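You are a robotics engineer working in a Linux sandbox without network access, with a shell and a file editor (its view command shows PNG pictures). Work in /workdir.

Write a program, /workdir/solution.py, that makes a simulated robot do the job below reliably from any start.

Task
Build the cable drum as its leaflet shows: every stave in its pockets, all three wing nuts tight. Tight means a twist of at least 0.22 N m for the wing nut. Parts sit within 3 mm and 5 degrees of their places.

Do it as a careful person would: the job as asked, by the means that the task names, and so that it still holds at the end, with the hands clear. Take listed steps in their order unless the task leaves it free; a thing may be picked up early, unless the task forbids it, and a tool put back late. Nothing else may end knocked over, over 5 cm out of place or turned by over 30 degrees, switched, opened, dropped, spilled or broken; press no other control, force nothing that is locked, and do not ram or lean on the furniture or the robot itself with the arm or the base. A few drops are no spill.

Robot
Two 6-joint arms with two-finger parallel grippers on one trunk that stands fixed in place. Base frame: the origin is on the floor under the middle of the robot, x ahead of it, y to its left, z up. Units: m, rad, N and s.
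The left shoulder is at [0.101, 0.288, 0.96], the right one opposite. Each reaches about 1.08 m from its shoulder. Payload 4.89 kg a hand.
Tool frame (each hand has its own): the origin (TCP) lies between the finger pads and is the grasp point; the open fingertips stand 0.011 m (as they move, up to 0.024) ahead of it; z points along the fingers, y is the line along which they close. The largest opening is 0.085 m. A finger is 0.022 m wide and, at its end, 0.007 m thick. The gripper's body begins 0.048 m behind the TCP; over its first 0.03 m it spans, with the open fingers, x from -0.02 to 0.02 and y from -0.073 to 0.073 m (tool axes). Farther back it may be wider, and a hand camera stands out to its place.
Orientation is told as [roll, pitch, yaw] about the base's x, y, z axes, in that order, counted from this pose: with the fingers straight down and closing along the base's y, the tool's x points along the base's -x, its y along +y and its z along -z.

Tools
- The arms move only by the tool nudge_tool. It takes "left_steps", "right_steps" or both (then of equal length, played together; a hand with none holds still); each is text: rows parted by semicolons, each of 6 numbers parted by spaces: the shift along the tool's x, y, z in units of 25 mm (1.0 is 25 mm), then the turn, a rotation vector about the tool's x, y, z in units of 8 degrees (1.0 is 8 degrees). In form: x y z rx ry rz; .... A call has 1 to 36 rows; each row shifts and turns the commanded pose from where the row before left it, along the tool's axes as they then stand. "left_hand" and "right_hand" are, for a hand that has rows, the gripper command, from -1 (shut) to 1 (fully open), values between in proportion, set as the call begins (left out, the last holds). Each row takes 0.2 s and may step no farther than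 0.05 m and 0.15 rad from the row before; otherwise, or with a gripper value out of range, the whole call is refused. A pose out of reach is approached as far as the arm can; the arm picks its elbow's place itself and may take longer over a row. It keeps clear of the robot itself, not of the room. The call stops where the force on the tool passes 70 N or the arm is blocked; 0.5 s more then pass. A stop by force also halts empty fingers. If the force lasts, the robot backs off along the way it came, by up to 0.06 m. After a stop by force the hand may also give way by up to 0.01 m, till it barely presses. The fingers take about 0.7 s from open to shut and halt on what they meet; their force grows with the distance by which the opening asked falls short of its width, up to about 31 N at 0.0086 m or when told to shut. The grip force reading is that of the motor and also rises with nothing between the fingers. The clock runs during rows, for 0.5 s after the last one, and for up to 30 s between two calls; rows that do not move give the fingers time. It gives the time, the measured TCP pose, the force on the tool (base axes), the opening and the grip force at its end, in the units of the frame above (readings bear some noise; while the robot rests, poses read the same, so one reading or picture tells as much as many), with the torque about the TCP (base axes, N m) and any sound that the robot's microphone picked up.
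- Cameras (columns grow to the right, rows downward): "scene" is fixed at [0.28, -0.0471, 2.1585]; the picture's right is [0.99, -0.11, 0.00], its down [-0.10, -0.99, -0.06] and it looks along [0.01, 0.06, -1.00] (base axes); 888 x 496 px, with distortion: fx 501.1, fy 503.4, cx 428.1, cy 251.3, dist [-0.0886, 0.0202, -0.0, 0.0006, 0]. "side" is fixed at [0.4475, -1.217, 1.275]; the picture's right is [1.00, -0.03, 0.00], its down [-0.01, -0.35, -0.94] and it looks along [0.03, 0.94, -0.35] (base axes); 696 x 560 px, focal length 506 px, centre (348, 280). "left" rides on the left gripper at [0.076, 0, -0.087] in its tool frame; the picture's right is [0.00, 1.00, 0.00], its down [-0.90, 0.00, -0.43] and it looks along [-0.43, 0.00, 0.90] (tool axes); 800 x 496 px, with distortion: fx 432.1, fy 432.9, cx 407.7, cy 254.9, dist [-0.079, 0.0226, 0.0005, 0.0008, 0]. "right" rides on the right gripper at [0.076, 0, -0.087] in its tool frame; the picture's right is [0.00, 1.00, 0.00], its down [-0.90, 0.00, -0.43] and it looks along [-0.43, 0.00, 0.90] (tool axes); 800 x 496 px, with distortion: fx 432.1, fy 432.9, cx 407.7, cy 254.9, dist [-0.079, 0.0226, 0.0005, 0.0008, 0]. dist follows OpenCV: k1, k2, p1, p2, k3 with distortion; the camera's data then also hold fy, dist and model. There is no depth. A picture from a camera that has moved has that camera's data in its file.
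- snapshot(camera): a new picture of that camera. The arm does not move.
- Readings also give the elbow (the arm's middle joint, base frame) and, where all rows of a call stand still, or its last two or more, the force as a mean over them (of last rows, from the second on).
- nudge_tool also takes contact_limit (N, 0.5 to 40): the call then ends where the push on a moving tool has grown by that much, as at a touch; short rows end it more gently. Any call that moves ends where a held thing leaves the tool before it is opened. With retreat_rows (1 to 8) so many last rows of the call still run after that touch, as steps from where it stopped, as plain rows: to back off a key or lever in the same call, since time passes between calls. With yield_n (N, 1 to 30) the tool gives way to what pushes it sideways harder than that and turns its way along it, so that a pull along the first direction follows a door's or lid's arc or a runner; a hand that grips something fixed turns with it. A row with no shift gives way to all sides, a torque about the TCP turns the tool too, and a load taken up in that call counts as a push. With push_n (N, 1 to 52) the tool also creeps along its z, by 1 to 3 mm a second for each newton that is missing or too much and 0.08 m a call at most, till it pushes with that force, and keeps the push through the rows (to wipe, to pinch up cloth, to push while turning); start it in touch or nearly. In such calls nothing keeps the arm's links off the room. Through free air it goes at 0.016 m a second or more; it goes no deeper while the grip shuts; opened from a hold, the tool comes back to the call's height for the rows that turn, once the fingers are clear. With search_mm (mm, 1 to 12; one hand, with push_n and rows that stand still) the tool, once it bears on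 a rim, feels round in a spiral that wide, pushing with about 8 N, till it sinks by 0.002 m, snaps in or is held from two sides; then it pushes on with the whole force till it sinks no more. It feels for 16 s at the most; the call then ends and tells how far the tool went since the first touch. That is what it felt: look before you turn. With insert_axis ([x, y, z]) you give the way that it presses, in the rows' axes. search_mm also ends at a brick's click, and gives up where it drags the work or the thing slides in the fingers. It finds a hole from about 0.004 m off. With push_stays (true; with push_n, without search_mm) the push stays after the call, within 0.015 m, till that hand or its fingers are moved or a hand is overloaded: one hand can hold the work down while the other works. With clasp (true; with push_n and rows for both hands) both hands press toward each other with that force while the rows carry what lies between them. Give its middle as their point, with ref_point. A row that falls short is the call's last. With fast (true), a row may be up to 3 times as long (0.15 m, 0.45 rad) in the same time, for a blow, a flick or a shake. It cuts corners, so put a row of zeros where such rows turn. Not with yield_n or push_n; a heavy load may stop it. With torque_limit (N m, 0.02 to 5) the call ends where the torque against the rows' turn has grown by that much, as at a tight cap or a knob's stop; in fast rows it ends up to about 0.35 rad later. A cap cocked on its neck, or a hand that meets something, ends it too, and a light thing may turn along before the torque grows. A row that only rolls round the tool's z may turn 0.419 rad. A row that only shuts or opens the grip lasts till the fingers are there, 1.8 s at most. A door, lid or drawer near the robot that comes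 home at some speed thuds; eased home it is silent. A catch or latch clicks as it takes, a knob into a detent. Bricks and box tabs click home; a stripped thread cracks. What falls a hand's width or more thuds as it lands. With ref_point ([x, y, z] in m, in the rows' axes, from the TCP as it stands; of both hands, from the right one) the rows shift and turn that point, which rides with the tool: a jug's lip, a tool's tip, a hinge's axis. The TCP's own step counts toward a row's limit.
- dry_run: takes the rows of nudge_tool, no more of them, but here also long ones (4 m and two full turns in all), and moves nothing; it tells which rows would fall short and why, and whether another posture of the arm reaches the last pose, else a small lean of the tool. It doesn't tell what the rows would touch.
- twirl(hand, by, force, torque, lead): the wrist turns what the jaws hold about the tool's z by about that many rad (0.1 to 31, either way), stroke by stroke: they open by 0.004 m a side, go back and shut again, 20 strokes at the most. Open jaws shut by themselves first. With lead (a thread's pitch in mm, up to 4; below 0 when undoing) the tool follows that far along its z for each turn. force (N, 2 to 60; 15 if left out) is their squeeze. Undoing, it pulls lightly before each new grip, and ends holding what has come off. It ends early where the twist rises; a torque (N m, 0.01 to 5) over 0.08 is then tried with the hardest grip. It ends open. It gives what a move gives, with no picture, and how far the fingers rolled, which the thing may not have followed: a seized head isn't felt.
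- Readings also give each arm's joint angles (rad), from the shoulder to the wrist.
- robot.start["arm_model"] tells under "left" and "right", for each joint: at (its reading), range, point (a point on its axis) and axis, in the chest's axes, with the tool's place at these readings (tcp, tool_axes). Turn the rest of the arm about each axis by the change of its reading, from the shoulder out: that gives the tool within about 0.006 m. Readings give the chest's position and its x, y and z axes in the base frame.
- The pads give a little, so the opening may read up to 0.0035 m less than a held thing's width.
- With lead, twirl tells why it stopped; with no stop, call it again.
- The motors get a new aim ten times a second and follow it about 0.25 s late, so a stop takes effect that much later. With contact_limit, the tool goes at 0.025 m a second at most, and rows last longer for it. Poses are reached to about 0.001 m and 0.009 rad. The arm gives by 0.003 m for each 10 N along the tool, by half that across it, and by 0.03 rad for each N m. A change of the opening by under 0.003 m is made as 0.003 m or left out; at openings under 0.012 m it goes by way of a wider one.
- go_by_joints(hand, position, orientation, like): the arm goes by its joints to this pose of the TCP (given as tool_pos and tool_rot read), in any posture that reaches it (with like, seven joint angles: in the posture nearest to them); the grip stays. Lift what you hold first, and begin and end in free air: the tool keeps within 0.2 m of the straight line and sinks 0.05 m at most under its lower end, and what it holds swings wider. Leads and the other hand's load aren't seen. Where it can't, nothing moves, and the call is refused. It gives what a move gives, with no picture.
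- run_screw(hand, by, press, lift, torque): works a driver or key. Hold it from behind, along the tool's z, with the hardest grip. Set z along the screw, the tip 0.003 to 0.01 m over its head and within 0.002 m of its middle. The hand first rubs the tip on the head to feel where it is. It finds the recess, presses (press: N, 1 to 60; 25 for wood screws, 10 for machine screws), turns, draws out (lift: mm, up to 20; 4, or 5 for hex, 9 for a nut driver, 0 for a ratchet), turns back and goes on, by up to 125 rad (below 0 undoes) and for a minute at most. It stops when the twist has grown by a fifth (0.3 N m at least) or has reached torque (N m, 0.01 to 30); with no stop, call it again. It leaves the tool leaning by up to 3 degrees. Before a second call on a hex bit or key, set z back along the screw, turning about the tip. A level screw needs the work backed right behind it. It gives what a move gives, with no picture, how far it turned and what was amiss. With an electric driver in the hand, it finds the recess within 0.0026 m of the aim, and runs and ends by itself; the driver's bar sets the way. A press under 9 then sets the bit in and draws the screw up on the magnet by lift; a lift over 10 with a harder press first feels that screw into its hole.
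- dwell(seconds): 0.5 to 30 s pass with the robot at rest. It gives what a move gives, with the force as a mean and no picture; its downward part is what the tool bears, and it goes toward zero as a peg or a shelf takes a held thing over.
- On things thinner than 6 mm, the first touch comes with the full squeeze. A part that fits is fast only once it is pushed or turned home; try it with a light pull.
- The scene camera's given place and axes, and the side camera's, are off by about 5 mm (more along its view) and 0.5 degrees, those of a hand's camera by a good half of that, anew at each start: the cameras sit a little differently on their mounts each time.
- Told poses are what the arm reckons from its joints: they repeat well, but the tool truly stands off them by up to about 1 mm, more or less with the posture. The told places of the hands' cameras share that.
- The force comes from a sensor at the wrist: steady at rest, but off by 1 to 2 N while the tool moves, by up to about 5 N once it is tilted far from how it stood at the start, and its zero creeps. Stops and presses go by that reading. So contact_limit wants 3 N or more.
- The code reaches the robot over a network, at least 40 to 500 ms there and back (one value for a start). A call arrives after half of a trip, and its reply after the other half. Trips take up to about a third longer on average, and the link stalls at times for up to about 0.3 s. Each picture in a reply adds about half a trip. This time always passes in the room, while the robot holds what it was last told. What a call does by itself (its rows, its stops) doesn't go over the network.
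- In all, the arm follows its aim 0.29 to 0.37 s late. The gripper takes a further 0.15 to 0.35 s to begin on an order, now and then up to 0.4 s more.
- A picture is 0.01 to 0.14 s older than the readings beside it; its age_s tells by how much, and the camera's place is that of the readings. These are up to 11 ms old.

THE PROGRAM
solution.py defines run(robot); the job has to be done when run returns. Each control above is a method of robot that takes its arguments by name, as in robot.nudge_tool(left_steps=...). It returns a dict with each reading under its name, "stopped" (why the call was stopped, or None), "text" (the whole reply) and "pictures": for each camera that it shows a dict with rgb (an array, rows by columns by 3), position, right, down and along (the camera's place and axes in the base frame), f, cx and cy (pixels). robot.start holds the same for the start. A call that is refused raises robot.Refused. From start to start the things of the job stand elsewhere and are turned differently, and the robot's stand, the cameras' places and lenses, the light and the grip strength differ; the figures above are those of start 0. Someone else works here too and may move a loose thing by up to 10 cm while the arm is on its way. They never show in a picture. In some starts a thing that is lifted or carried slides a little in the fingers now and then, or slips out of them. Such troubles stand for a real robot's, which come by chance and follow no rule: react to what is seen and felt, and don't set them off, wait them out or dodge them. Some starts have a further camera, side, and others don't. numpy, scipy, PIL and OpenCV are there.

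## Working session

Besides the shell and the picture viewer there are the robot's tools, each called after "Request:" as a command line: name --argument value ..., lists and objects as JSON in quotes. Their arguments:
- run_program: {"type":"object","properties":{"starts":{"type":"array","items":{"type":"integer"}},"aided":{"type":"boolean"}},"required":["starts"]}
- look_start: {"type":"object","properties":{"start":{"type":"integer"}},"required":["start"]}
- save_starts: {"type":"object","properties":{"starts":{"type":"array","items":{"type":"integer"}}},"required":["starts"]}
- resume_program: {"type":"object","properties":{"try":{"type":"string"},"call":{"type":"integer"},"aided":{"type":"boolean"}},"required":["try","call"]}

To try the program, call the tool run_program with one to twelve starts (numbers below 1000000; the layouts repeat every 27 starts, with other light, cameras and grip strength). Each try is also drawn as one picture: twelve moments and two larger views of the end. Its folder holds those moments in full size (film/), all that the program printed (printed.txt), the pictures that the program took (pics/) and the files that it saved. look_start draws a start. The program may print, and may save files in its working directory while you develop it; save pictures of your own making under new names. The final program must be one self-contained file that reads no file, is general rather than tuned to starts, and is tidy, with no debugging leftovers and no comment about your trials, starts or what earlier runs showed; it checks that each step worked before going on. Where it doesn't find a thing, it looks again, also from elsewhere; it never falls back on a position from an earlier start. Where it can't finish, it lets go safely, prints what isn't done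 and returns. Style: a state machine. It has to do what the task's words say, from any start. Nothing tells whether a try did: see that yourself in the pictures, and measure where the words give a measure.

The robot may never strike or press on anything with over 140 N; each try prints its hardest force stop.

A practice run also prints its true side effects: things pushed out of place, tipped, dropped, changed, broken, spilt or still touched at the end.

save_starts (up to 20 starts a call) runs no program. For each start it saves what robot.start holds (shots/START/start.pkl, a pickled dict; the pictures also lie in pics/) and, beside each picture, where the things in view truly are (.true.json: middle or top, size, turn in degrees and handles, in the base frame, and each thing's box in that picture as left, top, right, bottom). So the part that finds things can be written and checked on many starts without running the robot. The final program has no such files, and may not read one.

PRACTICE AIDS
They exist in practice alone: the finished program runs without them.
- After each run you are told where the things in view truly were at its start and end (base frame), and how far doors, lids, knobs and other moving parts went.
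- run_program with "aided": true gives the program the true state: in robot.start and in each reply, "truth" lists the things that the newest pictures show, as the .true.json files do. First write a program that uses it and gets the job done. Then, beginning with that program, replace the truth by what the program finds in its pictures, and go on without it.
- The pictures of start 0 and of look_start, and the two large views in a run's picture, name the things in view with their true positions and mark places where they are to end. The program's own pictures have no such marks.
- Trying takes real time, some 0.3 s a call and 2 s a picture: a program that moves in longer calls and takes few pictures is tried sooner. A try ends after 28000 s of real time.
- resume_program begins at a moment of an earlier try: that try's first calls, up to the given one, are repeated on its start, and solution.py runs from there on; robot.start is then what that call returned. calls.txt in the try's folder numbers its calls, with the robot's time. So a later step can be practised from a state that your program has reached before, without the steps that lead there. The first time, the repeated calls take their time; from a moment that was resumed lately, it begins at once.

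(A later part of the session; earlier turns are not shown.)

View /workdir/v/a.png

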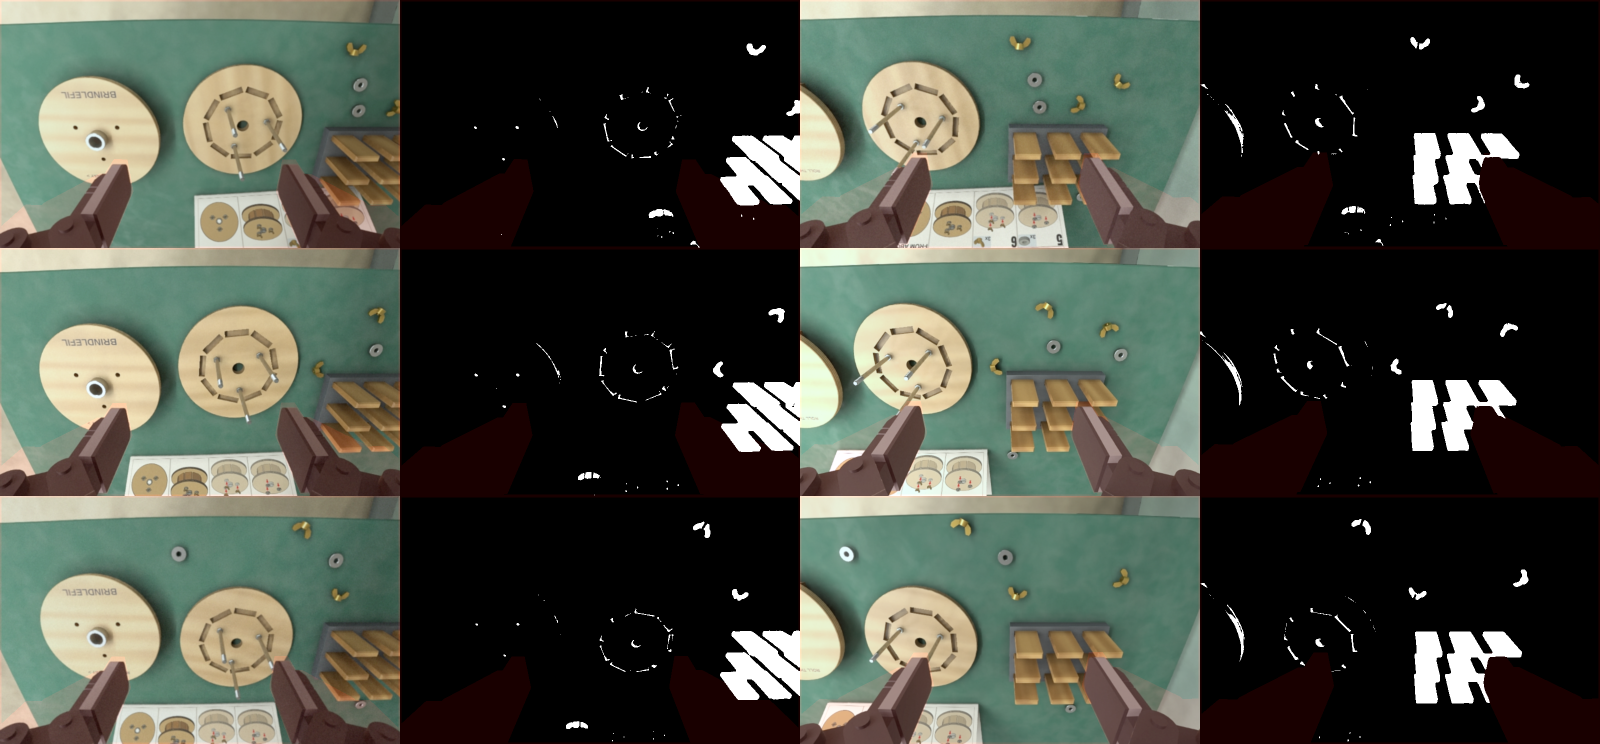

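```bash
cd /workdir; md5sum solution.py; diff -r src src_028 | head -150; wc -l src/*; cat /tmp/cv.py
```

```text
7468fa54c7b1e09e1f2f8cd139057a01  solution.py
diff -r src/b_vision.py src_028/b_vision.py
19a20
>         self.images = {name: self.rgb @ np.array(weights, np.float32) for name, weights in CHANNELS.items()}
21c22
<         bare, warm = (cv2.GaussianBlur(self.rgb @ np.float32(CHANNELS[name]), (0, 0), 0.8) / light for name in ("bare", "warm"))
---
>         bare, warm = (cv2.GaussianBlur(self.images[name], (0, 0), 0.8) / light for name in ("bare", "warm"))
24,27c25,29
<         self.images = {"colour": self.rgb, "amber": amber, "steel": 100 * self.rgb.min(2) / (light + 2),
<                        "is_warm": warm > 0.2, "is_grey": (bare > 0.13) & (warm <= 0.2), "is_mat": (bare <= 0.13) & (warm <= 0.2),
<                        "is_amber": (warm > 0.2) & (amber > 0.3), "is_wood": (warm > 0.2) & (amber <= 0.3)}
<         self.shown = ~self.fill([tool(s) for s in finger_solids(width)], 1)
---
>         masks = {"is_warm": warm > 0.2, "is_grey": (bare > 0.13) & (warm <= 0.2), "is_mat": (bare <= 0.13) & (warm <= 0.2),
>                  "is_amber": (warm > 0.2) & (amber > 0.3), "is_wood": (warm > 0.2) & (amber <= 0.3)}
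>         self.images.update({name: mask.astype(np.float32) for name, mask in masks.items()}, colour=self.rgb, amber=amber,
>                            steel=100 * self.rgb.min(2) / (light + 2))
>         self.shown = 1 - self.fill([tool(s) for s in finger_solids(width)], 1)
44c46
<         values = cv2.remap(np.asarray(image, np.float32), flat[..., 0], flat[..., 1], cv2.INTER_LINEAR, borderValue=0)
---
>         values = cv2.remap(image, flat[..., 0], flat[..., 1], cv2.INTER_LINEAR, borderValue=0)
47,52d48
<     def read(self, name, pixels):
<         """One of the view's images, or one of the channels, at these pixels."""
<         if name in CHANNELS:
<             return self.sample(self.rgb, pixels) @ np.float32(CHANNELS[name])
<         return self.sample(self.images[name], pixels)
< 
59c55
<         return cv2.dilate(mask, np.ones((2 * grow + 1,) * 2, np.uint8)) > 0
---
>         return cv2.dilate(mask, np.ones((2 * grow + 1,) * 2, np.uint8)).astype(np.float32)
64c60
<         view.shown = self.shown & ~self.fill(solids, grow)
---
>         view.shown = self.shown * (1 - self.fill(solids, grow))
74c70
<         sums += np.array([view.read(name, pixels) for name in names] + [shown]) * shown
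---
>         sums += np.array([view.sample(view.images[name], pixels) for name in names] + [shown]) * shown
224c220
<     profile = np.mean([view.read(shape.channel, lines + k * along[:, None]) for k in (-1.2, 0, 1.2)], axis=0)
---
>     profile = np.mean([view.sample(view.images[shape.channel], lines + k * along[:, None]) for k in (-1.2, 0, 1.2)], axis=0)
283,287d278
< def batches(count, size=2000):
<     """Slices that keep the arrays of a wide search small."""
<     return [slice(first, first + size) for first in range(0, count, size)]
< 
< 
292c283
<     for view, batch in itertools.product(views, batches(len(guesses))):
---
>     for view in views:
295,296c286,287
<             sides = [view.project(np.c_[edges[:, 0] + s * edges[:, 2], np.ones(len(edges))] @ frames[batch]) for s in (step, -step)]
<             bright, dark = (view.read(shape.channel, pixels) for pixels in sides)
---
>             sides = [view.project(np.c_[edges[:, 0] + s * edges[:, 2], np.ones(len(edges))] @ frames) for s in (step, -step)]
>             bright, dark = (view.sample(view.images[shape.channel], pixels) for pixels in sides)
299c290
<             score[batch] += (np.clip(contrast, -limit / 4, limit) * shown).sum(1)
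---
>             score += (np.clip(contrast, -limit / 4, limit) * shown).sum(1)
322c313
<     rng, value = np.random.default_rng(0), np.concatenate([score(p[batch], R[batch]) for batch in batches(len(p))])
---
>     rng, value = np.random.default_rng(0), score(p, R)
355c346
<     rgb = np.concatenate([cv2.blur(v.rgb, (7, 7))[v.shown] for v in map(View, pictures)])
---
>     rgb = np.concatenate([cv2.blur(v.rgb, (7, 7))[v.shown > 0] for v in map(View, pictures)])
diff -r src/c_bench.py src_028/c_bench.py
265c265
<         self.votes = [v.shown * np.where(v.images["is_warm"], np.where(v.fill(flanges, 2), v.images["amber"], 1), -2) for v in views]
---
>         self.votes = [v.shown * np.where(v.images["is_warm"] > 0, np.where(v.fill(flanges, 2) > 0, v.images["amber"], 1), -2) for v in views]
267c267
<         self.fresh = [v.shown.astype(np.uint8) for v in views]
---
>         self.fresh = [v.shown.copy() for v in views]
310c310
<         cells = cells[np.concatenate([self.by_colour(cells[batch, None]) for batch in batches(len(cells), 20000)]) > 0.45]
---
>         cells = cells[np.concatenate([self.by_colour(c[:, None]) for c in np.array_split(cells, len(cells) // 20000 + 1)]) > 0.45]
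   225 src/a_geom.py
   357 src/b_vision.py
   332 src/c_bench.py
   235 src/d_world.py
   398 src/e_plan.py
   184 src/f_arm.py
   483 src/g_job.py
  2214 total
exec(open('/workdir/dev/covers.py').read().split("if __name__")[0])
D=sorted(pickle.load(open('/tmp/covers0.pkl','rb'))+pickle.load(open('/tmp/covers1.pkl','rb')),key=lambda d:(d[0],int(d[1][0][:3])))
marks=np.concatenate([b+np.r_[cylinder(0.0035,0,BOLT_OUT-0.003,n=12),cylinder(WASHER_R-0.001,0.001,WASHER_T,n=12)] for b in BOLTS])
holes=np.concatenate([b+np.r_[ring(6)*0.003,[ORIGIN]] for b in BOLTS])
def margin(s):
    s=s[:-1];i=s.argmin();d=np.abs(wrap(np.arange(len(s))-i,len(s)))*0.5;o=s[d>20];return i*0.5-60,(o.min()-s[i])/(o.std()+1e-6)
ims=[]
for k,(R,g,c) in enumerate(D):
    if k%2!=int(sys.argv[1]): continue
    vs=VV(R,g);pose=Pose(*c);turns=around(pose,(5,deg(60),deg(0.5)));out=[]
    P=np.array([t(marks) for t in turns]);H=np.array([t(holes) for t in turns])
    out.append(margin(share(vs,P,'is_wood')))
    def odd(P):
        tot=0;cnt=0
        for v in vs:
            px=v.project(P);sh=v.sample(v.shown,px)>0.99
            if sh.mean()<0.3: continue
            rgb=np.log(v.sample(v.rgb,px)+10);d=np.minimum(np.linalg.norm(rgb-np.median(rgb[sh],axis=0),axis=-1),0.8)
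            tot=tot+(d*sh).sum(-1);cnt=cnt+sh.sum(-1)
        return -tot/np.maximum(cnt,1)
    out.append(margin(odd(H)));out.append(margin(odd(P)));out.append(margin(odd(H)+odd(P)))
    out.append(margin(share(vs,H,'red')));out.append(margin(share(vs,H,'is_wood')))
    print(R[-3:],g[0][:3],'cov' if c[0][2]>0.8 else '   ',' | '.join('%5.1f %5.1f'%o for o in out),flush=True)
    if R.endswith('135') and g[0][:3] in('204','352'):
        for v in vs[:3]: ims+=[overlay(v,[],sc=0.5),overlay(v,[],sc=0.5,ch='is_wood')]
if ims: grid(ims,4,'a'+sys.argv[1])
```

```bash
cd /workdir; cat src/c_bench*
```

```text
# ---------------------------------------------------------------- finding things on the bench
class Plan:
    """A grid laid over the bench."""

    def __init__(self, low, high, cell):
        self.low, self.cell = np.array(low[:2], float), cell
        self.xy = np.stack(np.meshgrid(*(np.arange(low[i], high[i], cell) for i in (0, 1)), indexing="ij"), -1)
        self.shape = self.xy.shape[:2]

    def points(self, z):
        return np.dstack([self.xy, np.full(self.shape, z)])

    def index(self, points):
        cells = np.round((np.asarray(points)[..., :2] - self.low) / self.cell).astype(int)
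        return np.clip(cells[..., 0], 0, self.shape[0] - 1), np.clip(cells[..., 1], 0, self.shape[1] - 1)

    def offsets(self, reach):
        steps = np.arange(-int(reach / self.cell) - 1, int(reach / self.cell) + 2) * self.cell
        return np.stack(np.meshgrid(steps, steps, [0.0], indexing="ij"), -1)[:, :, 0]

    def mean(self, image, kernel):
        return cv2.filter2D(image, -1, kernel.astype(np.float32) / kernel.sum(), borderType=cv2.BORDER_CONSTANT)

    def ring_mean(self, image, inner, outer):
        radius = apart(self.offsets(outer), ORIGIN)
        return self.mean(image, (radius >= inner) & (radius <= outer))

    def grown(self, image, by):
        return cv2.dilate(image, (apart(self.offsets(by), ORIGIN) <= by + 1e-6).astype(np.uint8))

    def room(self, mask):
        """For each cell of a mask, the distance to the nearest cell outside it."""
        return cv2.distanceTransform(mask.astype(np.uint8), cv2.DIST_L2, 5) * self.cell

    def peaks(self, score, least, spacing):
        score, found = score.copy(), []
        while score.max() > least and len(found) < 12:
            found.append(np.unravel_index(score.argmax(), self.shape))
            score[apart(self.xy, self.xy[found[-1]]) < spacing] = -np.inf
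        return found

    def heights(self, solids):
        """The top of the highest solid over each cell; 0 where there is none."""
        tops = np.zeros(self.shape, np.float32)
        for corners in sorted(solids, key=lambda c: c[:, 2].max()):
            cells = np.round((corners[:, 1::-1] - self.low[::-1]) / self.cell * 8).astype(np.int32)
            cv2.fillConvexPoly(tops, cv2.convexHull(cells), float(corners[:, 2].max()), shift=3)
        return tops


REACH_LOW, REACH_HIGH = (0.4, -0.75), (1.3, 0.85)
PLAN = Plan(REACH_LOW, REACH_HIGH, 0.002)
ROUGH = Plan(REACH_LOW, REACH_HIGH, 0.005)


MIDDLE_H = {"nut": NUT_H / 2, "washer": WASHER_T / 2}


class Part:
    def __init__(self, kind, pose):
        self.kind = kind
        self.pose = pose @ Pose(ORIGIN, rx(np.pi)) if kind == "stave" and pose.R[2, 2] < 0 else pose    # its ends are alike

    @property
    def upright(self):
        return self.pose.R[2, 2] > 0.95

    @property
    def roll(self):
        """How steeply its x axis rises."""
        return np.arcsin(np.clip(self.pose.R[2, 0], -1, 1))

    @property
    def is_floor(self):
        """Whether its first piece has a level top on which things may lie."""
        return self.kind in ("base", "rack", "cover") and bool(self.pose.lean < 0.03)

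    @property
    def middle(self):
        return self.pose(EZ * MIDDLE_H.get(self.kind, 0))

    @property
    def corners(self):
        return self.pose(np.concatenate(PIECES[self.kind]))


def solids_of(parts):
    return [part.pose(piece) for part in parts for piece in PIECES[part.kind]]


LEVELS = np.arange(0.66, 0.96, 0.0125)


def find_cover(views):
    """The top flange, however it lies: a steel bush in the middle of a wooden disc."""
    bushes = []
    for z in LEVELS:
        grey, warm, _ = gather(views, ROUGH.points(z), "is_grey", "is_warm")
        likeness = ROUGH.ring_mean(grey, BUSH_BORE, BUSH_R) + ROUGH.ring_mean(warm, 0.03, 0.1)
        bushes += [[*ROUGH.xy[cell], z] for cell in ROUGH.peaks(likeness, 1.1, 0.03)]
    if not bushes:
        return None
    R = np.array([rot(outward(a) * deg(lean)) for lean in (0, 7, 15, 25, 35, 45, 55) for a in angles(1 + min(lean, 15))] * len(bushes))
    p = np.repeat(bushes, len(R) // len(bushes), 0) - R[:, :, 2] * BUSH_H

    def score(p, R):
        inner, outer = (gather(views, placed(p, R, ring(30) * (FLANGE_R + s)), "red")[0] for s in (-0.003, 0.003))
        return (np.clip(inner - outer, -10, 60).mean(1) / 60 + share(views, placed(p, R, ring(12) * 0.11), "is_warm")
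                + share(views, placed(p, R, ring(8) * (BUSH_R + BUSH_BORE) / 2 + EZ * BUSH_H), "is_grey"))

    disc = best_fit(fit(views, RIM, pose, (0.004, 0.004, 0.004, 0.03, 0.03, 0)) for _, pose in evolve(score, p, R, 0.006, 0.05, 60)[:4])
    if disc.support < 0.4:
        return None
    hole_bolt_washer = np.r_[cylinder(0.0035, 0, BOLT_OUT - 0.003, n=12), cylinder(WASHER_R - 0.001, 0.001, WASHER_T, n=12)]
    marks = np.concatenate([b + hole_bolt_washer for b in BOLTS])
    turns = around(disc.pose, (5, deg(60), deg(0.5)))
    return turns[share(views, [t(marks) for t in turns], "is_wood").argmin()]


def find_base(views):
    """The wooden disc that lies flat in these views, at whatever height."""
    scores = []
    for z in LEVELS:
        warm, count = gather(views, ROUGH.points(z), "is_warm")
        wood = (2 * warm - 1) * (count > 0)
        scores.append(ROUGH.ring_mean(wood, FLANGE_R - 0.022, FLANGE_R - 0.003) - ROUGH.ring_mean(wood, FLANGE_R + 0.003, FLANGE_R + 0.022))
    for cell in ROUGH.peaks(np.max(scores, axis=0), 0.7, 0.2):
        guess = Pose([*ROUGH.xy[cell], LEVELS[np.argmax([s[cell] for s in scores])]])
        guess = best_guess(views, RIM, around(guess, (0, 0.018, 0.003), (1, 0.018, 0.003), (2, 0.03, 0.003)), 0.003, 60)
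        disc = fit(views, RIM, guess, (0.01, 0.01, 0.01, 0, 0, 0))
        if disc.support > 0.4:
            return turn_of_base(views, disc.pose)
    return None


def turn_of_base(views, disc):
    """The pockets give the turn up to a ninth; the bolts stand in every third gap."""
    guess = best_guess(views, POCKET_RING, around(disc, (5, deg(20), deg(1))), 0.002)
    base = fit(views, BASE, guess, (0.003, 0.003, 0.003, 0, 0, 0.03), (3, 2)).pose

    def bolts_seen(pose):
        axes = pose(np.concatenate([b + np.outer(np.linspace(0.01, BOLT_H - 0.004, 20), EZ) for b in BOLTS]))
        total = 0
        for view in views:
            aside = 2 * BOLT_R * unit(np.cross(axes - view.camera.p, EZ))
            on, left, right = (view.sample(view.rgb, view.project(axes + s * aside)) for s in (0, 1, -1))
            ridge = np.minimum(np.linalg.norm(on - left, axis=1), np.linalg.norm(on - right, axis=1))
            total += np.minimum(ridge, 40) @ view.sample(view.shown, view.project(axes))
        return total

    return max((base.spun(deg(a)) for a in (0, 40, 80)), key=bolts_seen)


def find_rack(views, z, last=None):
    """The dark rack, with or without staves in it."""
    grey, mat, bare, _ = gather(views, ROUGH.points(z + RACK_H), "is_grey", "is_mat", "bare")
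    dark = ((grey > 0.3) & (mat < 0.1) & (bare < 45)).astype(np.float32)
    guesses = [(np.inf, last)] if last else []
    for yaw in np.arange(0, np.pi, deg(5)):
        beyond = (np.abs(ROUGH.offsets(0.16) @ rz(yaw))[..., :2] - RACK_HALF).max(-1)
        inside, border = beyond < 0, (beyond > 0) & (beyond < 0.02)
        score = np.minimum(2 * ROUGH.mean(dark, inside), 0.8) - 2 * ROUGH.mean(mat, inside) - 2 * ROUGH.mean(dark, border) + ROUGH.mean(mat, border)
        guesses.append((score.max(), Pose([*ROUGH.xy[np.unravel_index(score.argmax(), ROUGH.shape)], z], rz(yaw))))
    fits = []
    for score, guess in sorted(guesses, key=lambda g: -g[0])[:5]:
        guess = best_guess(views, RACK, around(guess, (0, 0.018, 0.003), (1, 0.018, 0.003), (5, deg(4.5), deg(1.5))), 0.003, 10)
        staves = solids_of(Part("stave", guess @ slot) for slot in SLOTS)
        fits.append(fit([v.behind(staves) for v in views], RACK, guess, (0.005, 0.005, 0, 0, 0, 0.03)))
    best = max(fits, key=lambda f: f.count)
    if best.support < 0.25:
        return None
    guess = best_guess(views, RACKED, around(best.pose, (0, 0.012, 0.002), (1, 0.012, 0.002), (5, deg(3), deg(1))), 0.002, 40)
    return fit(views, RACKED, guess, ON_PLANE, (3, 2)).pose


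def rested(kind, R):
    """The pose of a part that is turned so, with its middle over the origin and its lowest point level with it."""
    return Pose(-R[:, 2] * MIDDLE_H.get(kind, 0) * LEVEL - EZ * (np.concatenate(PIECES[kind]) @ R[2]).min(), R)


# A nut rests on its side, upright, on its wing tips, rolled toward a wing, on one wing or upside down: tilt and roll.
NUT_TIPPED = deg(119)
NUT_RESTS = [rested("nut", R) for R in (rx(deg(90)), rx(0), rx(NUT_TIPPED), rx(deg(90)) @ rz(deg(18)), rx(deg(90)) @ rz(deg(-18)),
                                        ry(deg(49)), rx(np.pi))]
NUT_BODY = np.concatenate([0.75 * piece + 0.25 * piece.mean(0) for piece in PIECES["nut"]])


def nearest_views(views, spot):
    return sorted(views, key=lambda v: (gather([v], spot + ring(8) * 0.02)[0].sum() < 4, np.linalg.norm(v.camera.p - spot)))[:3]


def stances(spot, yaws):
    """Positions round a spot, each in all of these turns."""
    steps = np.arange(-5, 6) * 0.0015
    return np.tile(spot + box(steps, steps, (0,)), (len(yaws), 1)), np.repeat([rz(a) for a in yaws], len(steps) ** 2, 0)


def fit_nut(views, spot):
    """The nut that rests near this spot of a level surface, in the attitude that suits the pictures best."""
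    views, (p, R), fits = nearest_views(views, spot), stances(spot, angles(36)), []
    for rank, rest in enumerate(NUT_RESTS):
        body = placed(p, R, rest(NUT_BODY))
        best = (2 * share(views, body, "is_warm") + share(views, body, "is_amber")).argmax()
        guess = Pose(p[best], R[best]) @ rest
        each = [track([view], NUT, guess, (0.004, 0.004, 0, 0, 0, 0.2), Pose(spot)) for view in views]
        fits.append((sum(f.count * f.support for f in each) * (1.1 if rank < 2 else 1), best_fit(each)))
    return max(fits, key=lambda f: f[0])[1]


def fit_washer(views, spot):
    return best_fit(fit([view], WASHER, Pose(spot), (0.004, 0.004, 0, 0, 0, 0)) for view in views)


def fit_washer_on_edge(views, spot):
    views, (p, R), rest = nearest_views(views, spot), stances(spot, angles(36)[:18]), rested("washer", rx(deg(90)))
    rim = np.array([rest(outward(deg(a)) * WASHER_R + EZ * z) for a in range(30, 151, 10) for z in (0.001, WASHER_T - 0.001)])
    best = share(views, placed(p, R, rim), "is_grey").argmax()
    guess = Pose(p[best], R[best])
    return best_fit(fit([view], WASHER_ON_EDGE, guess @ rest, (0.0005, 0.003, 0, 0, 0, 0.1), (4, 2), guess) for view in views)


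def find_small_parts(views, region, z, ground):
    """Washers and nuts on a level surface of this colour class, the surest first."""
    brass = "is_amber" if ground == "is_wood" else "is_warm"
    plain, grey, warm, count = gather(views, PLAN.points(z + WASHER_T), ground, "is_grey", brass)
    seen = ((count > 0) & region).astype(np.float32)

    def ring_share(image, inner, outer):
        return PLAN.ring_mean(image * seen, inner, outer) / np.maximum(PLAN.ring_mean(seen, inner, outer), 0.4)

    if ground == "is_grey":
        spots = [best_guess(views, in_colour(WASHER), [Pose(p) for p in PLAN.points(z)[region]], 0.0012).p]
    else:
        score = (ring_share(grey, 0.0065, 0.0125) - ring_share(grey, 0.016, 0.02)) * (ring_share(plain, 0.016, 0.022) > 0.4)
        spots = [np.array([*PLAN.xy[cell], z]) for cell in PLAN.peaks(score, 0.5, 0.025)]
    fits = [("washer", fit_washer(views, spot)) for spot in spots]
    inside, outside = ring_share(warm, 0, 0.017), ring_share(warm, 0.024, 0.028)
    stands_out = (inside > outside + 0.12) & (ring_share(plain, 0.022, 0.028) > 0.4) & (seen > 0)
    for cell in PLAN.peaks(stands_out * (4 + inside - 3 * outside), 0, 0.035):
        weight = warm * seen * (apart(PLAN.xy, PLAN.xy[cell]) < 0.024)
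        spot = np.array([*np.tensordot(weight, PLAN.xy, 2) / weight.sum(), z])
        nut = fit_nut(views, spot)
        if share(views, nut.pose(NUT_BODY), "is_amber") > 0.2 + 2 * share(views, spot + ring(40) * 0.03 + EZ * WASHER_T, brass):
            fits.append(("nut", nut))
    fits.sort(key=lambda f: -f[1].support)
    if ground == "is_mat":
        top = gather(views, PLAN.points(z + 2 * WASHER_R - 0.002), "is_grey")[0]
        score = (PLAN.ring_mean(top, 0, 0.007) - 4 * PLAN.ring_mean(top, 0.022, 0.028)) * (inside < 0.1) * seen
        fits += [("washer", fit_washer_on_edge(views, np.array([*PLAN.xy[cell], z]))) for cell in PLAN.peaks(score, 0.4, 0.03)]
    return [Part(kind, f.pose) for kind, f in fits if f.support > 0.55 and f.count > 12]


class StaveSearch:
    """Explains the amber in the pictures stave by stave."""

    HALF = np.array([STAVE_W, STAVE_T, STAVE_L]) / 2
    BODY = box((-0.0195, -0.007, 0.007, 0.0195), (-0.0035, 0.0035), np.linspace(-0.046, 0.046, 6))
    SIGNS = box((-1, 1), (-1, 1), (-1, 1))
    EDGES = np.argwhere(np.tril((SIGNS[:, None] != SIGNS).sum(2) == 1))

    def __init__(self, views, flanges):
        self.views, self.found = views, []
        self.votes = [v.shown * np.where(v.images["is_warm"], np.where(v.fill(flanges, 2), v.images["amber"], 1), -2) for v in views]
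        self.tones = [np.log(v.rgb[..., 0] + 10) for v in views]
        self.fresh = [v.shown.astype(np.uint8) for v in views]

    def accept(self, pose):
        """What this stave explains counts for less from now on."""
        self.found.append(pose)
        for view, votes, fresh in zip(self.views, self.votes, self.fresh):
            np.minimum(votes, 1 - 0.6 * view.fill([pose(stave_corners())], 2), out=votes)
            cv2.polylines(fresh, view.project(pose(self.SIGNS * self.HALF))[self.EDGES].round().astype(np.int32), False, 0, 5)

    def by_colour(self, points, quorum=3):
        total = count = 0
        for view, votes in zip(self.views, self.votes):
            pixels = view.project(points)
            total, count = total + view.sample(votes, pixels).mean(-1), count + view.sample(view.shown, pixels).mean(-1)
        return total / np.maximum(count, quorum)

    def by_edges(self, p, R, quorum=3):
        corners, total, count = placed(p, R, self.SIGNS * (self.HALF - 0.0004)), 0, 0
        for view, tone, fresh in zip(self.views, self.tones, self.fresh):
            eye = np.einsum("ni,nij->nj", view.camera.p - p, R)
            a, b = view.project(corners)[:, self.EDGES].astype(np.float32).transpose(2, 0, 1, 3)
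            length = np.linalg.norm(b - a, axis=2) + 0.01
            weight = np.tile(np.sqrt(length) * (eye[:, None] * self.SIGNS[self.EDGES].mean(1) > self.HALF).any(2), 4)
            across = np.tile((b - a)[..., ::-1] * np.float32((2, -2)) / length[..., None], (4, 1))
            pixels = np.concatenate([a + (b - a) * t for t in (0.12, 0.37, 0.63, 0.88)], axis=1)
            step = np.minimum(4 * np.abs(view.sample(tone, pixels + across) - view.sample(tone, pixels - across)), 1)
            total = total + np.average(step * view.sample(fresh, pixels), 1, weight + 1e-6)
            count = count + np.average(view.sample(view.shown, pixels), 1, weight + 1e-6)
        return total / np.maximum(count, quorum)

    def standing_in(self, place, lean):
        """The pose of the stave in a slot or a pocket, where it stands straight or leans by this much; None if there is none."""
        poses = [place @ Pose(EZ * -0.042, rx(a)) @ Pose(EZ * 0.042) for a in (0, lean, -lean)]
        p, R = np.array([pose.p for pose in poses]), np.array([pose.R for pose in poses])
        colour, edges = self.by_colour(placed(p, R, self.BODY[self.BODY[:, 2] > -0.035]), 1), self.by_edges(p, R, 1)
        best = np.argmax(colour + edges + (0.05, 0, 0))
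        return poses[best] if colour[best] > 0.62 and edges[best] > 0.48 else None

    def stray(self, floor, region):
        """The pose of one more stave, which rests anyhow on this height map; None if there is none."""
        rng, ground = np.random.default_rng(0), floor[region].min()
        cells = np.concatenate([ROUGH.points(z)[region[PLAN.index(ROUGH.xy)]] for z in ground + np.arange(0.006, 0.125, 0.008)])
        cells = cells[cells[:, 2] > floor[PLAN.index(cells)]]
        cells = cells[np.concatenate([self.by_colour(cells[batch, None]) for batch in batches(len(cells), 20000)]) > 0.45]
        if len(cells) < 10:
            return None
        R = Rotation.from_quat(rng.normal(size=(15000, 4))).as_matrix()
        for k, attitude in enumerate((rx(0), rx(np.pi / 2), ry(np.pi / 2))):
            R[k::6] = Rotation.from_rotvec(rng.uniform(0, np.pi, (2500, 1)) * EZ).as_matrix() @ attitude
        p = cells[rng.integers(len(cells), size=len(R))] + R[:, :, 2] * rng.uniform(-0.035, 0.035, (len(R), 1))

        def score(p, R):
            body = placed(p, R, self.BODY)
            over = body[..., 2] - floor[PLAN.index(body)]
            sunk, afloat = np.maximum(-over, 0).mean(1), np.maximum(over.min(1) - 0.005, 0)
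            shared = sum((np.abs(other.inv()(body)) < self.HALF + 0.001).all(2).mean(1) for other in self.found)
            return self.by_colour(body) + self.by_edges(p, R) - 90 * sunk - 3 * afloat - shared - 2 * (~region[PLAN.index(body)]).mean(1)

        distinct = []
        for value, pose in evolve(score, p, R, 0.007, 0.2):
            if all(np.linalg.norm(pose.p - other.p) > 0.004 or np.abs(pose.R.T @ other.R).diagonal().min() < 0.99 for _, other in distinct):
                distinct.append((value, pose))
        views = [v.behind([other(stave_corners()) for other in self.found], 0) for v in self.views]
        fits = [(value, fit(views, STAVE, pose, [0.002] * 3 + [0.04] * 3, (3, 2))) for value, pose in distinct[:8]]
        value, best = max(fits, key=lambda f: f[0] + f[1].support)
        return best.pose if value > 0.9 and best.support > 0.42 else None
```

```bash
cd /workdir; cat src/b_vision.py
```

```text
# ---------------------------------------------------------------- pictures
MAT = np.array([0.63, 1.0, 0.83])               # colour of the bench mat once a camera's cast is taken out
CHANNELS = {"red": (1, 0, 0),                   # wood against the mat and against holes
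            "bare": (1, -MAT[0], 0),            # anything but the mat
            "warm": (0.5, 0.5, -(1 + MAT[0]) / (2 * MAT[2])),       # wood and brass against the mat
            "brass": (0.3, 0.3, -1)}            # brass and staves against the flanges


class View:
    """One picture of a hand camera, with the camera's pose in the base frame."""

    def __init__(self, picture, tool=Pose(), mount=CAMERA, width=OPEN, balance=(1, 1, 1)):
        self.rgb = cv2.GaussianBlur(picture["rgb"] * np.array(balance, np.float32), (0, 0), 0.7)
        self.focal = np.array([picture["f"], picture.get("fy", picture["f"])], float)
        self.centre = np.array([picture["cx"], picture["cy"]], float)
        self.dist = np.array(picture.get("dist", np.zeros(5)), float)
        self.tool, self.camera = tool, tool @ mount
        light = cv2.GaussianBlur(self.rgb.max(2), (0, 0), 0.8) + 6
        bare, warm = (cv2.GaussianBlur(self.rgb @ np.float32(CHANNELS[name]), (0, 0), 0.8) / light for name in ("bare", "warm"))
        red, _, blue = cv2.split(cv2.GaussianBlur(self.rgb, (0, 0), 0.8))
        amber = np.clip(14 * (0.52 - blue / (red + 1)), -1, 1)      # staves and nuts are more amber than the flanges
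        self.images = {"colour": self.rgb, "amber": amber, "steel": 100 * self.rgb.min(2) / (light + 2),
                       "is_warm": warm > 0.2, "is_grey": (bare > 0.13) & (warm <= 0.2), "is_mat": (bare <= 0.13) & (warm <= 0.2),
                       "is_amber": (warm > 0.2) & (amber > 0.3), "is_wood": (warm > 0.2) & (amber <= 0.3)}
        self.shown = ~self.fill([tool(s) for s in finger_solids(width)], 1)
        self.shown[:3], self.shown[-3:], self.shown[:, :3], self.shown[:, -3:] = 0, 0, 0, 0

    def project(self, points):
        q = (np.asarray(points) - self.camera.p) @ self.camera.R
        depth = np.maximum(q[..., 2], 1e-3)
        x, y = np.clip(q[..., 0] / depth, -3, 3), np.clip(q[..., 1] / depth, -3, 3)
        r = x * x + y * y
        k1, k2, p1, p2, k3 = self.dist
        gain = 1 + r * (k1 + r * (k2 + r * k3))
        return np.stack([x * gain + 2 * p1 * x * y + p2 * (r + 2 * x * x),
                         y * gain + p1 * (r + 2 * y * y) + 2 * p2 * x * y], -1) * self.focal + self.centre

    @staticmethod
    def sample(image, pixels):
        grid = np.asarray(pixels, np.float32)
        flat = grid.reshape(-1, grid.shape[-2], 2)
        values = cv2.remap(np.asarray(image, np.float32), flat[..., 0], flat[..., 1], cv2.INTER_LINEAR, borderValue=0)
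        return values.reshape(grid.shape[:-1] + image.shape[2:])

    def read(self, name, pixels):
        """One of the view's images, or one of the channels, at these pixels."""
        if name in CHANNELS:
            return self.sample(self.rgb, pixels) @ np.float32(CHANNELS[name])
        return self.sample(self.images[name], pixels)

    def fill(self, solids, grow):
        """Mask of convex solids, given by their corners in the base frame."""
        mask = np.zeros(self.rgb.shape[:2], np.uint8)
        for corners in solids:
            hull = cv2.convexHull(np.round(self.project(corners) * 8).astype(np.int32))
            cv2.fillConvexPoly(mask, hull, 1, shift=3)
        return cv2.dilate(mask, np.ones((2 * grow + 1,) * 2, np.uint8)) > 0

    def behind(self, solids, grow=2):
        """The same view without what these solids hide."""
        view = copy.copy(self)
        view.shown = self.shown & ~self.fill(solids, grow)
        return view


def gather(views, points, *names):
    """The mean of each named image at these points over the views that show them, and how many views do."""
    sums = np.zeros((len(names) + 1,) + np.shape(points)[:-1], np.float32)
    for view in views:
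        pixels = view.project(points)
        shown = view.sample(view.shown, pixels) > 0.99
        sums += np.array([view.read(name, pixels) for name in names] + [shown]) * shown
    return (*(sums[:-1] / np.maximum(sums[-1], 1)), sums[-1])


def share(views, points, name):
    """The mean of an image over the points of each set, as far as they are shown."""
    values, count = gather(views, points, name)
    return (values * count).sum(-1) / np.maximum(count.sum(-1), 1)


# ---------------------------------------------------------------- shapes
def line(a, b, count, bright, margin=0.08):
    """Points of an edge, each with the edge's direction and the way to its brighter side."""
    a, b = np.array(a, float), np.array(b, float)
    return np.array([[a + (b - a) * t, unit(b - a), bright] for t in np.linspace(margin, 1 - margin, count)])


def circle(centre, radius, count, bright):
    return np.array([[centre + e * radius, np.cross(EZ, e), bright * e] for e in ring(count)])


def rectangle(pose, half_x, half_y, counts, bright):
    edges = []
    for s in (1, -1):
        edges.append(line(pose((-half_x, s * half_y, 0)), pose((half_x, s * half_y, 0)), counts[0], s * bright * pose.R[:, 1]))
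        edges.append(line(pose((s * half_x, -half_y, 0)), pose((s * half_x, half_y, 0)), counts[1], s * bright * pose.R[:, 0], 0.25))
    return np.concatenate(edges)


class Drawing:
    """A part known by fixed edges, which show in one channel."""

    def __init__(self, channel, edges):
        self.channel, self.fixed = channel, np.concatenate(edges)

    def edges(self, view, pose):
        return self.fixed


class Outline:
    """A part known by the outline of a few convex pieces."""

    def __init__(self, channel, pieces):
        self.channel, self.pieces = channel, pieces

    def edges(self, view, pose):
        eye = pose.inv()(view.camera.p)
        flats = [view.project(pose(p)).astype(np.float32) for p in self.pieces]
        orders = [cv2.convexHull(f, returnPoints=False).ravel() for f in flats]
        found = []
        for k, (piece, flat, order) in enumerate(zip(self.pieces, flats, orders)):
            others = [f[o] for j, (f, o) in enumerate(zip(flats, orders)) if j != k]
            for i, j in zip(order, np.roll(order, -1)):
                count = int(min(16, np.ceil(np.linalg.norm(flat[j] - flat[i]) / 4 - 0.3)))
                if count < 1:
                    continue
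                along = unit(piece[j] - piece[i])
                inward = unit(np.cross(along, piece[i] - eye))
                inward *= np.sign(inward @ (piece.mean(0) - piece[i]))
                for t in (np.arange(count) + 0.5) / count:
                    pixel = tuple(map(float, flat[i] + (flat[j] - flat[i]) * t))
                    if all(cv2.pointPolygonTest(o, pixel, True) < -2 for o in others):
                        found.append([piece[i] + (piece[j] - piece[i]) * t, along, inward])
        return np.array(found).reshape(-1, 3, 3)


class Block:
    """A convex part known by all the edges that face the camera."""

    def __init__(self, corners):
        hull = ConvexHull(corners)
        self.channel = "colour"
        self.creases = [(*corners[np.intersect1d(hull.simplices[i], hull.simplices[j])], hull.equations[[i, j]])
                        for i, near in enumerate(hull.neighbors) for j in near
                        if i < j and hull.equations[i, :3] @ hull.equations[j, :3] < 0.999]

    def edges(self, view, pose):
        eye, found = pose.inv()(view.camera.p), [np.zeros((0, 3, 3))]
        for a, b, planes in self.creases:
            count = int(min(12, np.linalg.norm(np.subtract(*view.project(pose([a, b])))) / 4))
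            if count > 2 and (planes @ np.r_[eye, 1] > 0.001).any():
                found.append(line(a, b, count, unit(np.cross(b - a, a - eye))))
        return np.concatenate(found)


def finger_edges():
    """The light strip on each open finger and the far edges of its pad, in the tool frame."""
    half, tip, root = 0.0426, 0.011, -0.0265
    edges = []
    for s in (1, -1):
        inner, outer = s * (half + 0.00144), s * (half + 0.0065)
        edges += [line((FINGER_HALF, inner, root), (FINGER_HALF, inner, tip - 0.002), 14, s * EY),
                  line((FINGER_HALF, outer, root), (FINGER_HALF, outer, tip - 0.002), 14, -s * EY),
                  line((FINGER_HALF, inner, root), (FINGER_HALF, outer, root), 7, EZ, 0.2),
                  line((-FINGER_HALF, s * half, root), (-FINGER_HALF, s * half, tip - 0.002), 14, EX),
                  line((-0.008, s * half, tip), (0.008, s * half, tip), 7, EZ)]
    return edges


def nut_pieces():
    """Origin in the middle of the base, z up the bore, x along the wings."""
    wing = np.array([[7.1, 3.0], [14.9, 7.4], [19.0, 14.3], [18.1, 20.1], [12.2, 21.2], [5.2, 10.0]]) / 1000
    hub = np.r_[ring(16) * 0.0086, ring(16) * 0.0072 + EZ * 0.0102]
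    return [hub] + [np.array([[s * u, v, h] for u, h in wing for v in (-0.0022, 0.0022)]) for s in (1, -1)]


def stave_corners():
    """Origin in the middle, x along the width, y through the thickness, z along the length."""
    w, t, h = STAVE_W / 2, STAVE_T / 2, STAVE_L / 2
    return np.r_[box((-w, w), (-t, t), (BEVEL_L - h, h - BEVEL_L)), box((BEVEL - w, w - BEVEL), (BEVEL - t, t - BEVEL), (-h, h))]


PIECES = {"stave": [stave_corners()], "nut": nut_pieces(), "washer": [cylinder(WASHER_R, 0, WASHER_T)],
          "cover": [cylinder(FLANGE_R, -FLANGE_T, 0, n=48), cylinder(BUSH_R, 0, BUSH_H)],
          "base": [cylinder(FLANGE_R, -FLANGE_T, 0, n=48)] + [cylinder(BOLT_R, 0, BOLT_H, b, 8) for b in BOLTS],
          "rack": [box((-RACK_HALF[0], RACK_HALF[0]), (-RACK_HALF[1], RACK_HALF[1]), (0, RACK_H))]}

FINGERS = Drawing("colour", finger_edges())
RIM = Drawing("red", [circle(ORIGIN, FLANGE_R, 90, -1)])
POCKET_RING = Drawing("red", [rectangle(p.at_height(0), POCKET_L / 2, POCKET_W / 2, (8, 3), 1) for p in POCKETS])
BASE = Drawing("red", [RIM.fixed, POCKET_RING.fixed, circle(ORIGIN, AXLE_R, 20, 1)])
COVER = Drawing("red", [RIM.fixed] + [circle(b, HOLE_R, 20, 1) for b in BOLTS])
BOLT_END = Outline("steel", [np.r_[cylinder(BOLT_R, 0, BOLT_OUT - 0.003), ring(24) * TIP_R + EZ * BOLT_OUT]])
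BOLT_ENDS = Outline("steel", [BOLT_END.pieces[0] + b + EZ * COVER_H for b in BOLTS])
RACK = Outline("bare", PIECES["rack"])
RACKED = Drawing("red", [rectangle(s.raised(STAVE_L / 2), (STAVE_W - BEVEL) / 2, (STAVE_T - BEVEL) / 2, (6, 2), -1) for s in SLOTS]
                 + [rectangle(s.at_height(RACK_H), POCKET_L / 2, POCKET_W / 2, (6, 2), 1) for s in SLOTS])
WASHER = Drawing("steel", [circle(EZ * WASHER_T, WASHER_R - 0.0002, 48, -1), circle(EZ * WASHER_T, WASHER_BORE, 20, 1)])
# On edge, a washer's faces mirror the ground and only the top of its rim shows.
WASHER_ON_EDGE = Drawing("steel", [[[e * WASHER_R + EZ * z, np.cross(EZ, e), bright * EZ] for e in ring(48) if e[1] > 0.6]
                                   for z, bright in ((0, 1), (WASHER_T, -1))])
NUT = Outline("brass", PIECES["nut"])
STAVE = Block(stave_corners())


# ---------------------------------------------------------------- fitting shapes to pictures
def seek(view, shape, pose, reach):
    """Look across each of the shape's edges for the strongest step in the picture."""
    edges = shape.edges(view, pose)
    if len(edges):
        edges = edges[view.sample(view.shown, view.project(pose(edges[:, 0]))) > 0.99]
    if not len(edges):
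        return np.zeros((0, 3)), np.zeros((0, 2)), np.zeros((0, 2)), 0
    pixels = view.project(pose(edges[:, 0]))
    along = unit(view.project(pose(edges[:, 0] + 1e-4 * edges[:, 1])) - pixels)
    normal = along[:, ::-1] * (1, -1)
    side = ((view.project(pose(edges[:, 0] + 1e-4 * edges[:, 2])) - pixels) * normal).sum(1)
    normal[side < 0] *= -1
    steps = np.arange(-reach - 1.5, reach + 1.6, 0.5)
    lines = pixels[:, None] + steps[None, :, None] * normal[:, None]
    profile = np.mean([view.read(shape.channel, lines + k * along[:, None]) for k in (-1.2, 0, 1.2)], axis=0)
    slope = profile[:, 2:] - profile[:, :-2]
    if slope.ndim == 3:
        slope = np.linalg.norm(slope, axis=2)
    rows, peak = np.arange(len(slope)), slope[:, 1:-1].argmax(1) + 1
    before, top, after = slope[rows, peak - 1], slope[rows, peak], slope[rows, peak + 1]
    offset = steps[peak + 1] + 0.25 * (before - after) / np.minimum(before - 2 * top + after, -1e-6)
    good = (top > 2.5) & (top >= before) & (top >= after)
    return edges[good, 0], (pixels + normal * offset[:, None])[good], normal[good], len(edges)


Fit = namedtuple("Fit", "pose support count")
ON_PLANE = np.array([0.004, 0.004, 0, 0, 0, 0.05])


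def fit(views, shape, pose, slack, reaches=(6, 3, 2), frame=None):
    """Move the shape onto the edges seen. slack: how far it may shift and turn along the frame's axes (0: not)."""
    slack = np.array(slack, float)
    free = np.eye(6)[slack > 0] * slack[slack > 0, None]
    x = np.zeros(len(free))
    frame = frame or pose
    within = frame.inv() @ pose

    def posed(x):
        return frame.nudged(x @ free) @ within

    def misses(x):
        now = posed(x)
        return np.concatenate([((v.project(now(p)) - q) * n).sum(1) for v, (p, q, n, _) in zip(views, seen)])

    for reach in reaches:
        seen = [seek(v, shape, posed(x), reach) for v in views]
        for scale in (reach / 2, reach / 3, reach / 4, reach / 4):
            r = misses(x)
            J = np.array([(misses(x + 1e-3 * e) - r) * 1e3 for e in np.eye(len(x))]).T
            weight = 0.5 / (1 + (r / scale) ** 2)
            x = x - np.linalg.solve(J.T @ (J * weight[:, None]) + np.eye(len(x)), J.T @ (r * weight) + x)
    count = int((np.abs(misses(x)) < 0.9).sum())
    return Fit(posed(x), count / max(1, sum(s[3] for s in seen)), count)


def best_fit(fits):
    return max(fits, key=lambda f: f.count * f.support)


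def in_colour(shape):
    """The same shape, sought by any step in colour: sharper, but only for a close start."""
    shape = copy.copy(shape)
    shape.channel = "colour"
    return shape


def track(views, shape, pose, slack, frame=None):
    """A fit from a start that is a few pixels off at the most."""
    rough = fit(views, shape, pose, slack, (5, 3), frame)
    fine = fit(views, in_colour(shape), rough.pose, np.array(slack) / 2, (2,), rough.pose @ pose.inv() @ (frame or pose))
    return fine if fine.support > 0.8 * rough.support else rough


def batches(count, size=2000):
    """Slices that keep the arrays of a wide search small."""
    return [slice(first, first + size) for first in range(0, count, size)]


def best_guess(views, shape, guesses, step, limit=25):
    """The pose under which the two sides of the shape's edges differ most."""
    frames = np.array([np.r_[g.R.T, [g.p]] for g in guesses])
    score = np.zeros(len(guesses))
    for view, batch in itertools.product(views, batches(len(guesses))):
        edges = shape.edges(view, guesses[len(guesses) // 2])
        if len(edges):
            sides = [view.project(np.c_[edges[:, 0] + s * edges[:, 2], np.ones(len(edges))] @ frames[batch]) for s in (step, -step)]
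            bright, dark = (view.read(shape.channel, pixels) for pixels in sides)
            contrast = np.linalg.norm(bright - dark, axis=2) if bright.ndim == 3 else bright - dark
            shown = np.minimum(*(view.sample(view.shown, pixels) for pixels in sides)) > 0.99
            score[batch] += (np.clip(contrast, -limit / 4, limit) * shown).sum(1)
    return guesses[score.argmax()]


def around(pose, *spans, frame=None):
    """Poses on a grid about this one; a span is (axis of the frame, 0 to 5; reach; step)."""
    frame = frame or pose
    within = frame.inv() @ pose
    twists = np.zeros((1, 6))
    for axis, reach, step in spans:
        count = round(reach / step)
        twists = (twists[:, None] + np.outer(np.arange(-count, count + 1) * step, np.eye(6)[axis])).reshape(-1, 6)
    turns = Rotation.from_rotvec(twists[:, 3:]).as_matrix()
    return [frame @ Pose(t[:3], R) @ within for t, R in zip(twists, turns)]


def placed(p, R, points):
    """The points under each of many poses, which are given as an array of places and an array of turns."""
    return points @ R.transpose(0, 2, 1) + p[:, None]


def evolve(score, p, R, shift, turn, flock=200, brood=12):
    """Random search: the best poses of each region are shaken ever more gently. Gives (score, pose), the best first."""
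    rng, value = np.random.default_rng(0), np.concatenate([score(p[batch], R[batch]) for batch in batches(len(p))])
    order = np.argsort(-value)
    regions = np.round(np.c_[p / (3 * shift), np.abs(R[:, 2]) / (3 * turn)])
    order = order[np.sort(np.unique(regions[order], axis=0, return_index=True)[1])]
    for scale in np.geomspace(1, 0.06, 30):
        order = order[:int(flock * max(scale, 0.3))]
        p, R, value = p[order], R[order], value[order]
        ps = np.repeat(p, brood, 0) + rng.normal(0, shift * scale, (len(p) * brood, 3))
        Rs = Rotation.from_rotvec(rng.normal(0, turn * scale, ps.shape)).as_matrix() @ np.repeat(R, brood, 0)
        values = score(ps, Rs)
        best = values.reshape(-1, brood).argmax(1) + np.arange(len(p)) * brood
        better = values[best] > value
        p[better], R[better], value[better] = ps[best[better]], Rs[best[better]], values[best[better]]
        order = np.argsort(-value)
    return [(value[i], Pose(p[i], R[i])) for i in order]


def find_mount(pictures):
    """Where the camera truly sits on its hand, from the open fingers in its pictures."""
    views = [View(p) for p in pictures]
    for view in views:
        view.shown = np.ones_like(view.shown)
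        view.images["light"] = 60 * np.log(view.rgb.min(2) + 10)
    strips = Drawing("light", [FINGERS.fixed[FINGERS.fixed[:, 0, 0] == FINGER_HALF]])
    shifts = around(Pose(), (0, 0.009, 0.0006), (1, 0.009, 0.0006), (2, 0.009, 0.0015))
    slack = [0.005] * 3 + [0.004] * 3
    rough = fit(views, FINGERS, best_guess(views, strips, shifts, 0.0008), slack, (4, 2)).pose
    found = max((fit(views, FINGERS, pose, slack, (3, 2, 2)) for pose in around(rough, (2, 0.009, 0.0015))), key=lambda f: f.count)
    return found.pose.inv() @ CAMERA if found.support > 0.8 else None


def find_balance(pictures):
    """Gains that give the bench mat its true colour in this camera's pictures."""
    rgb = np.concatenate([cv2.blur(v.rgb, (7, 7))[v.shown] for v in map(View, pictures)])
    mat = rgb[(rgb[:, 0] < 0.75 * rgb[:, 1]) & (rgb[:, 2] < 1.05 * rgb[:, 1]) & (rgb[:, 1] > 25)]
    return MAT / np.median(mat / mat[:, 1:2], axis=0) if len(mat) > 20000 else None
```

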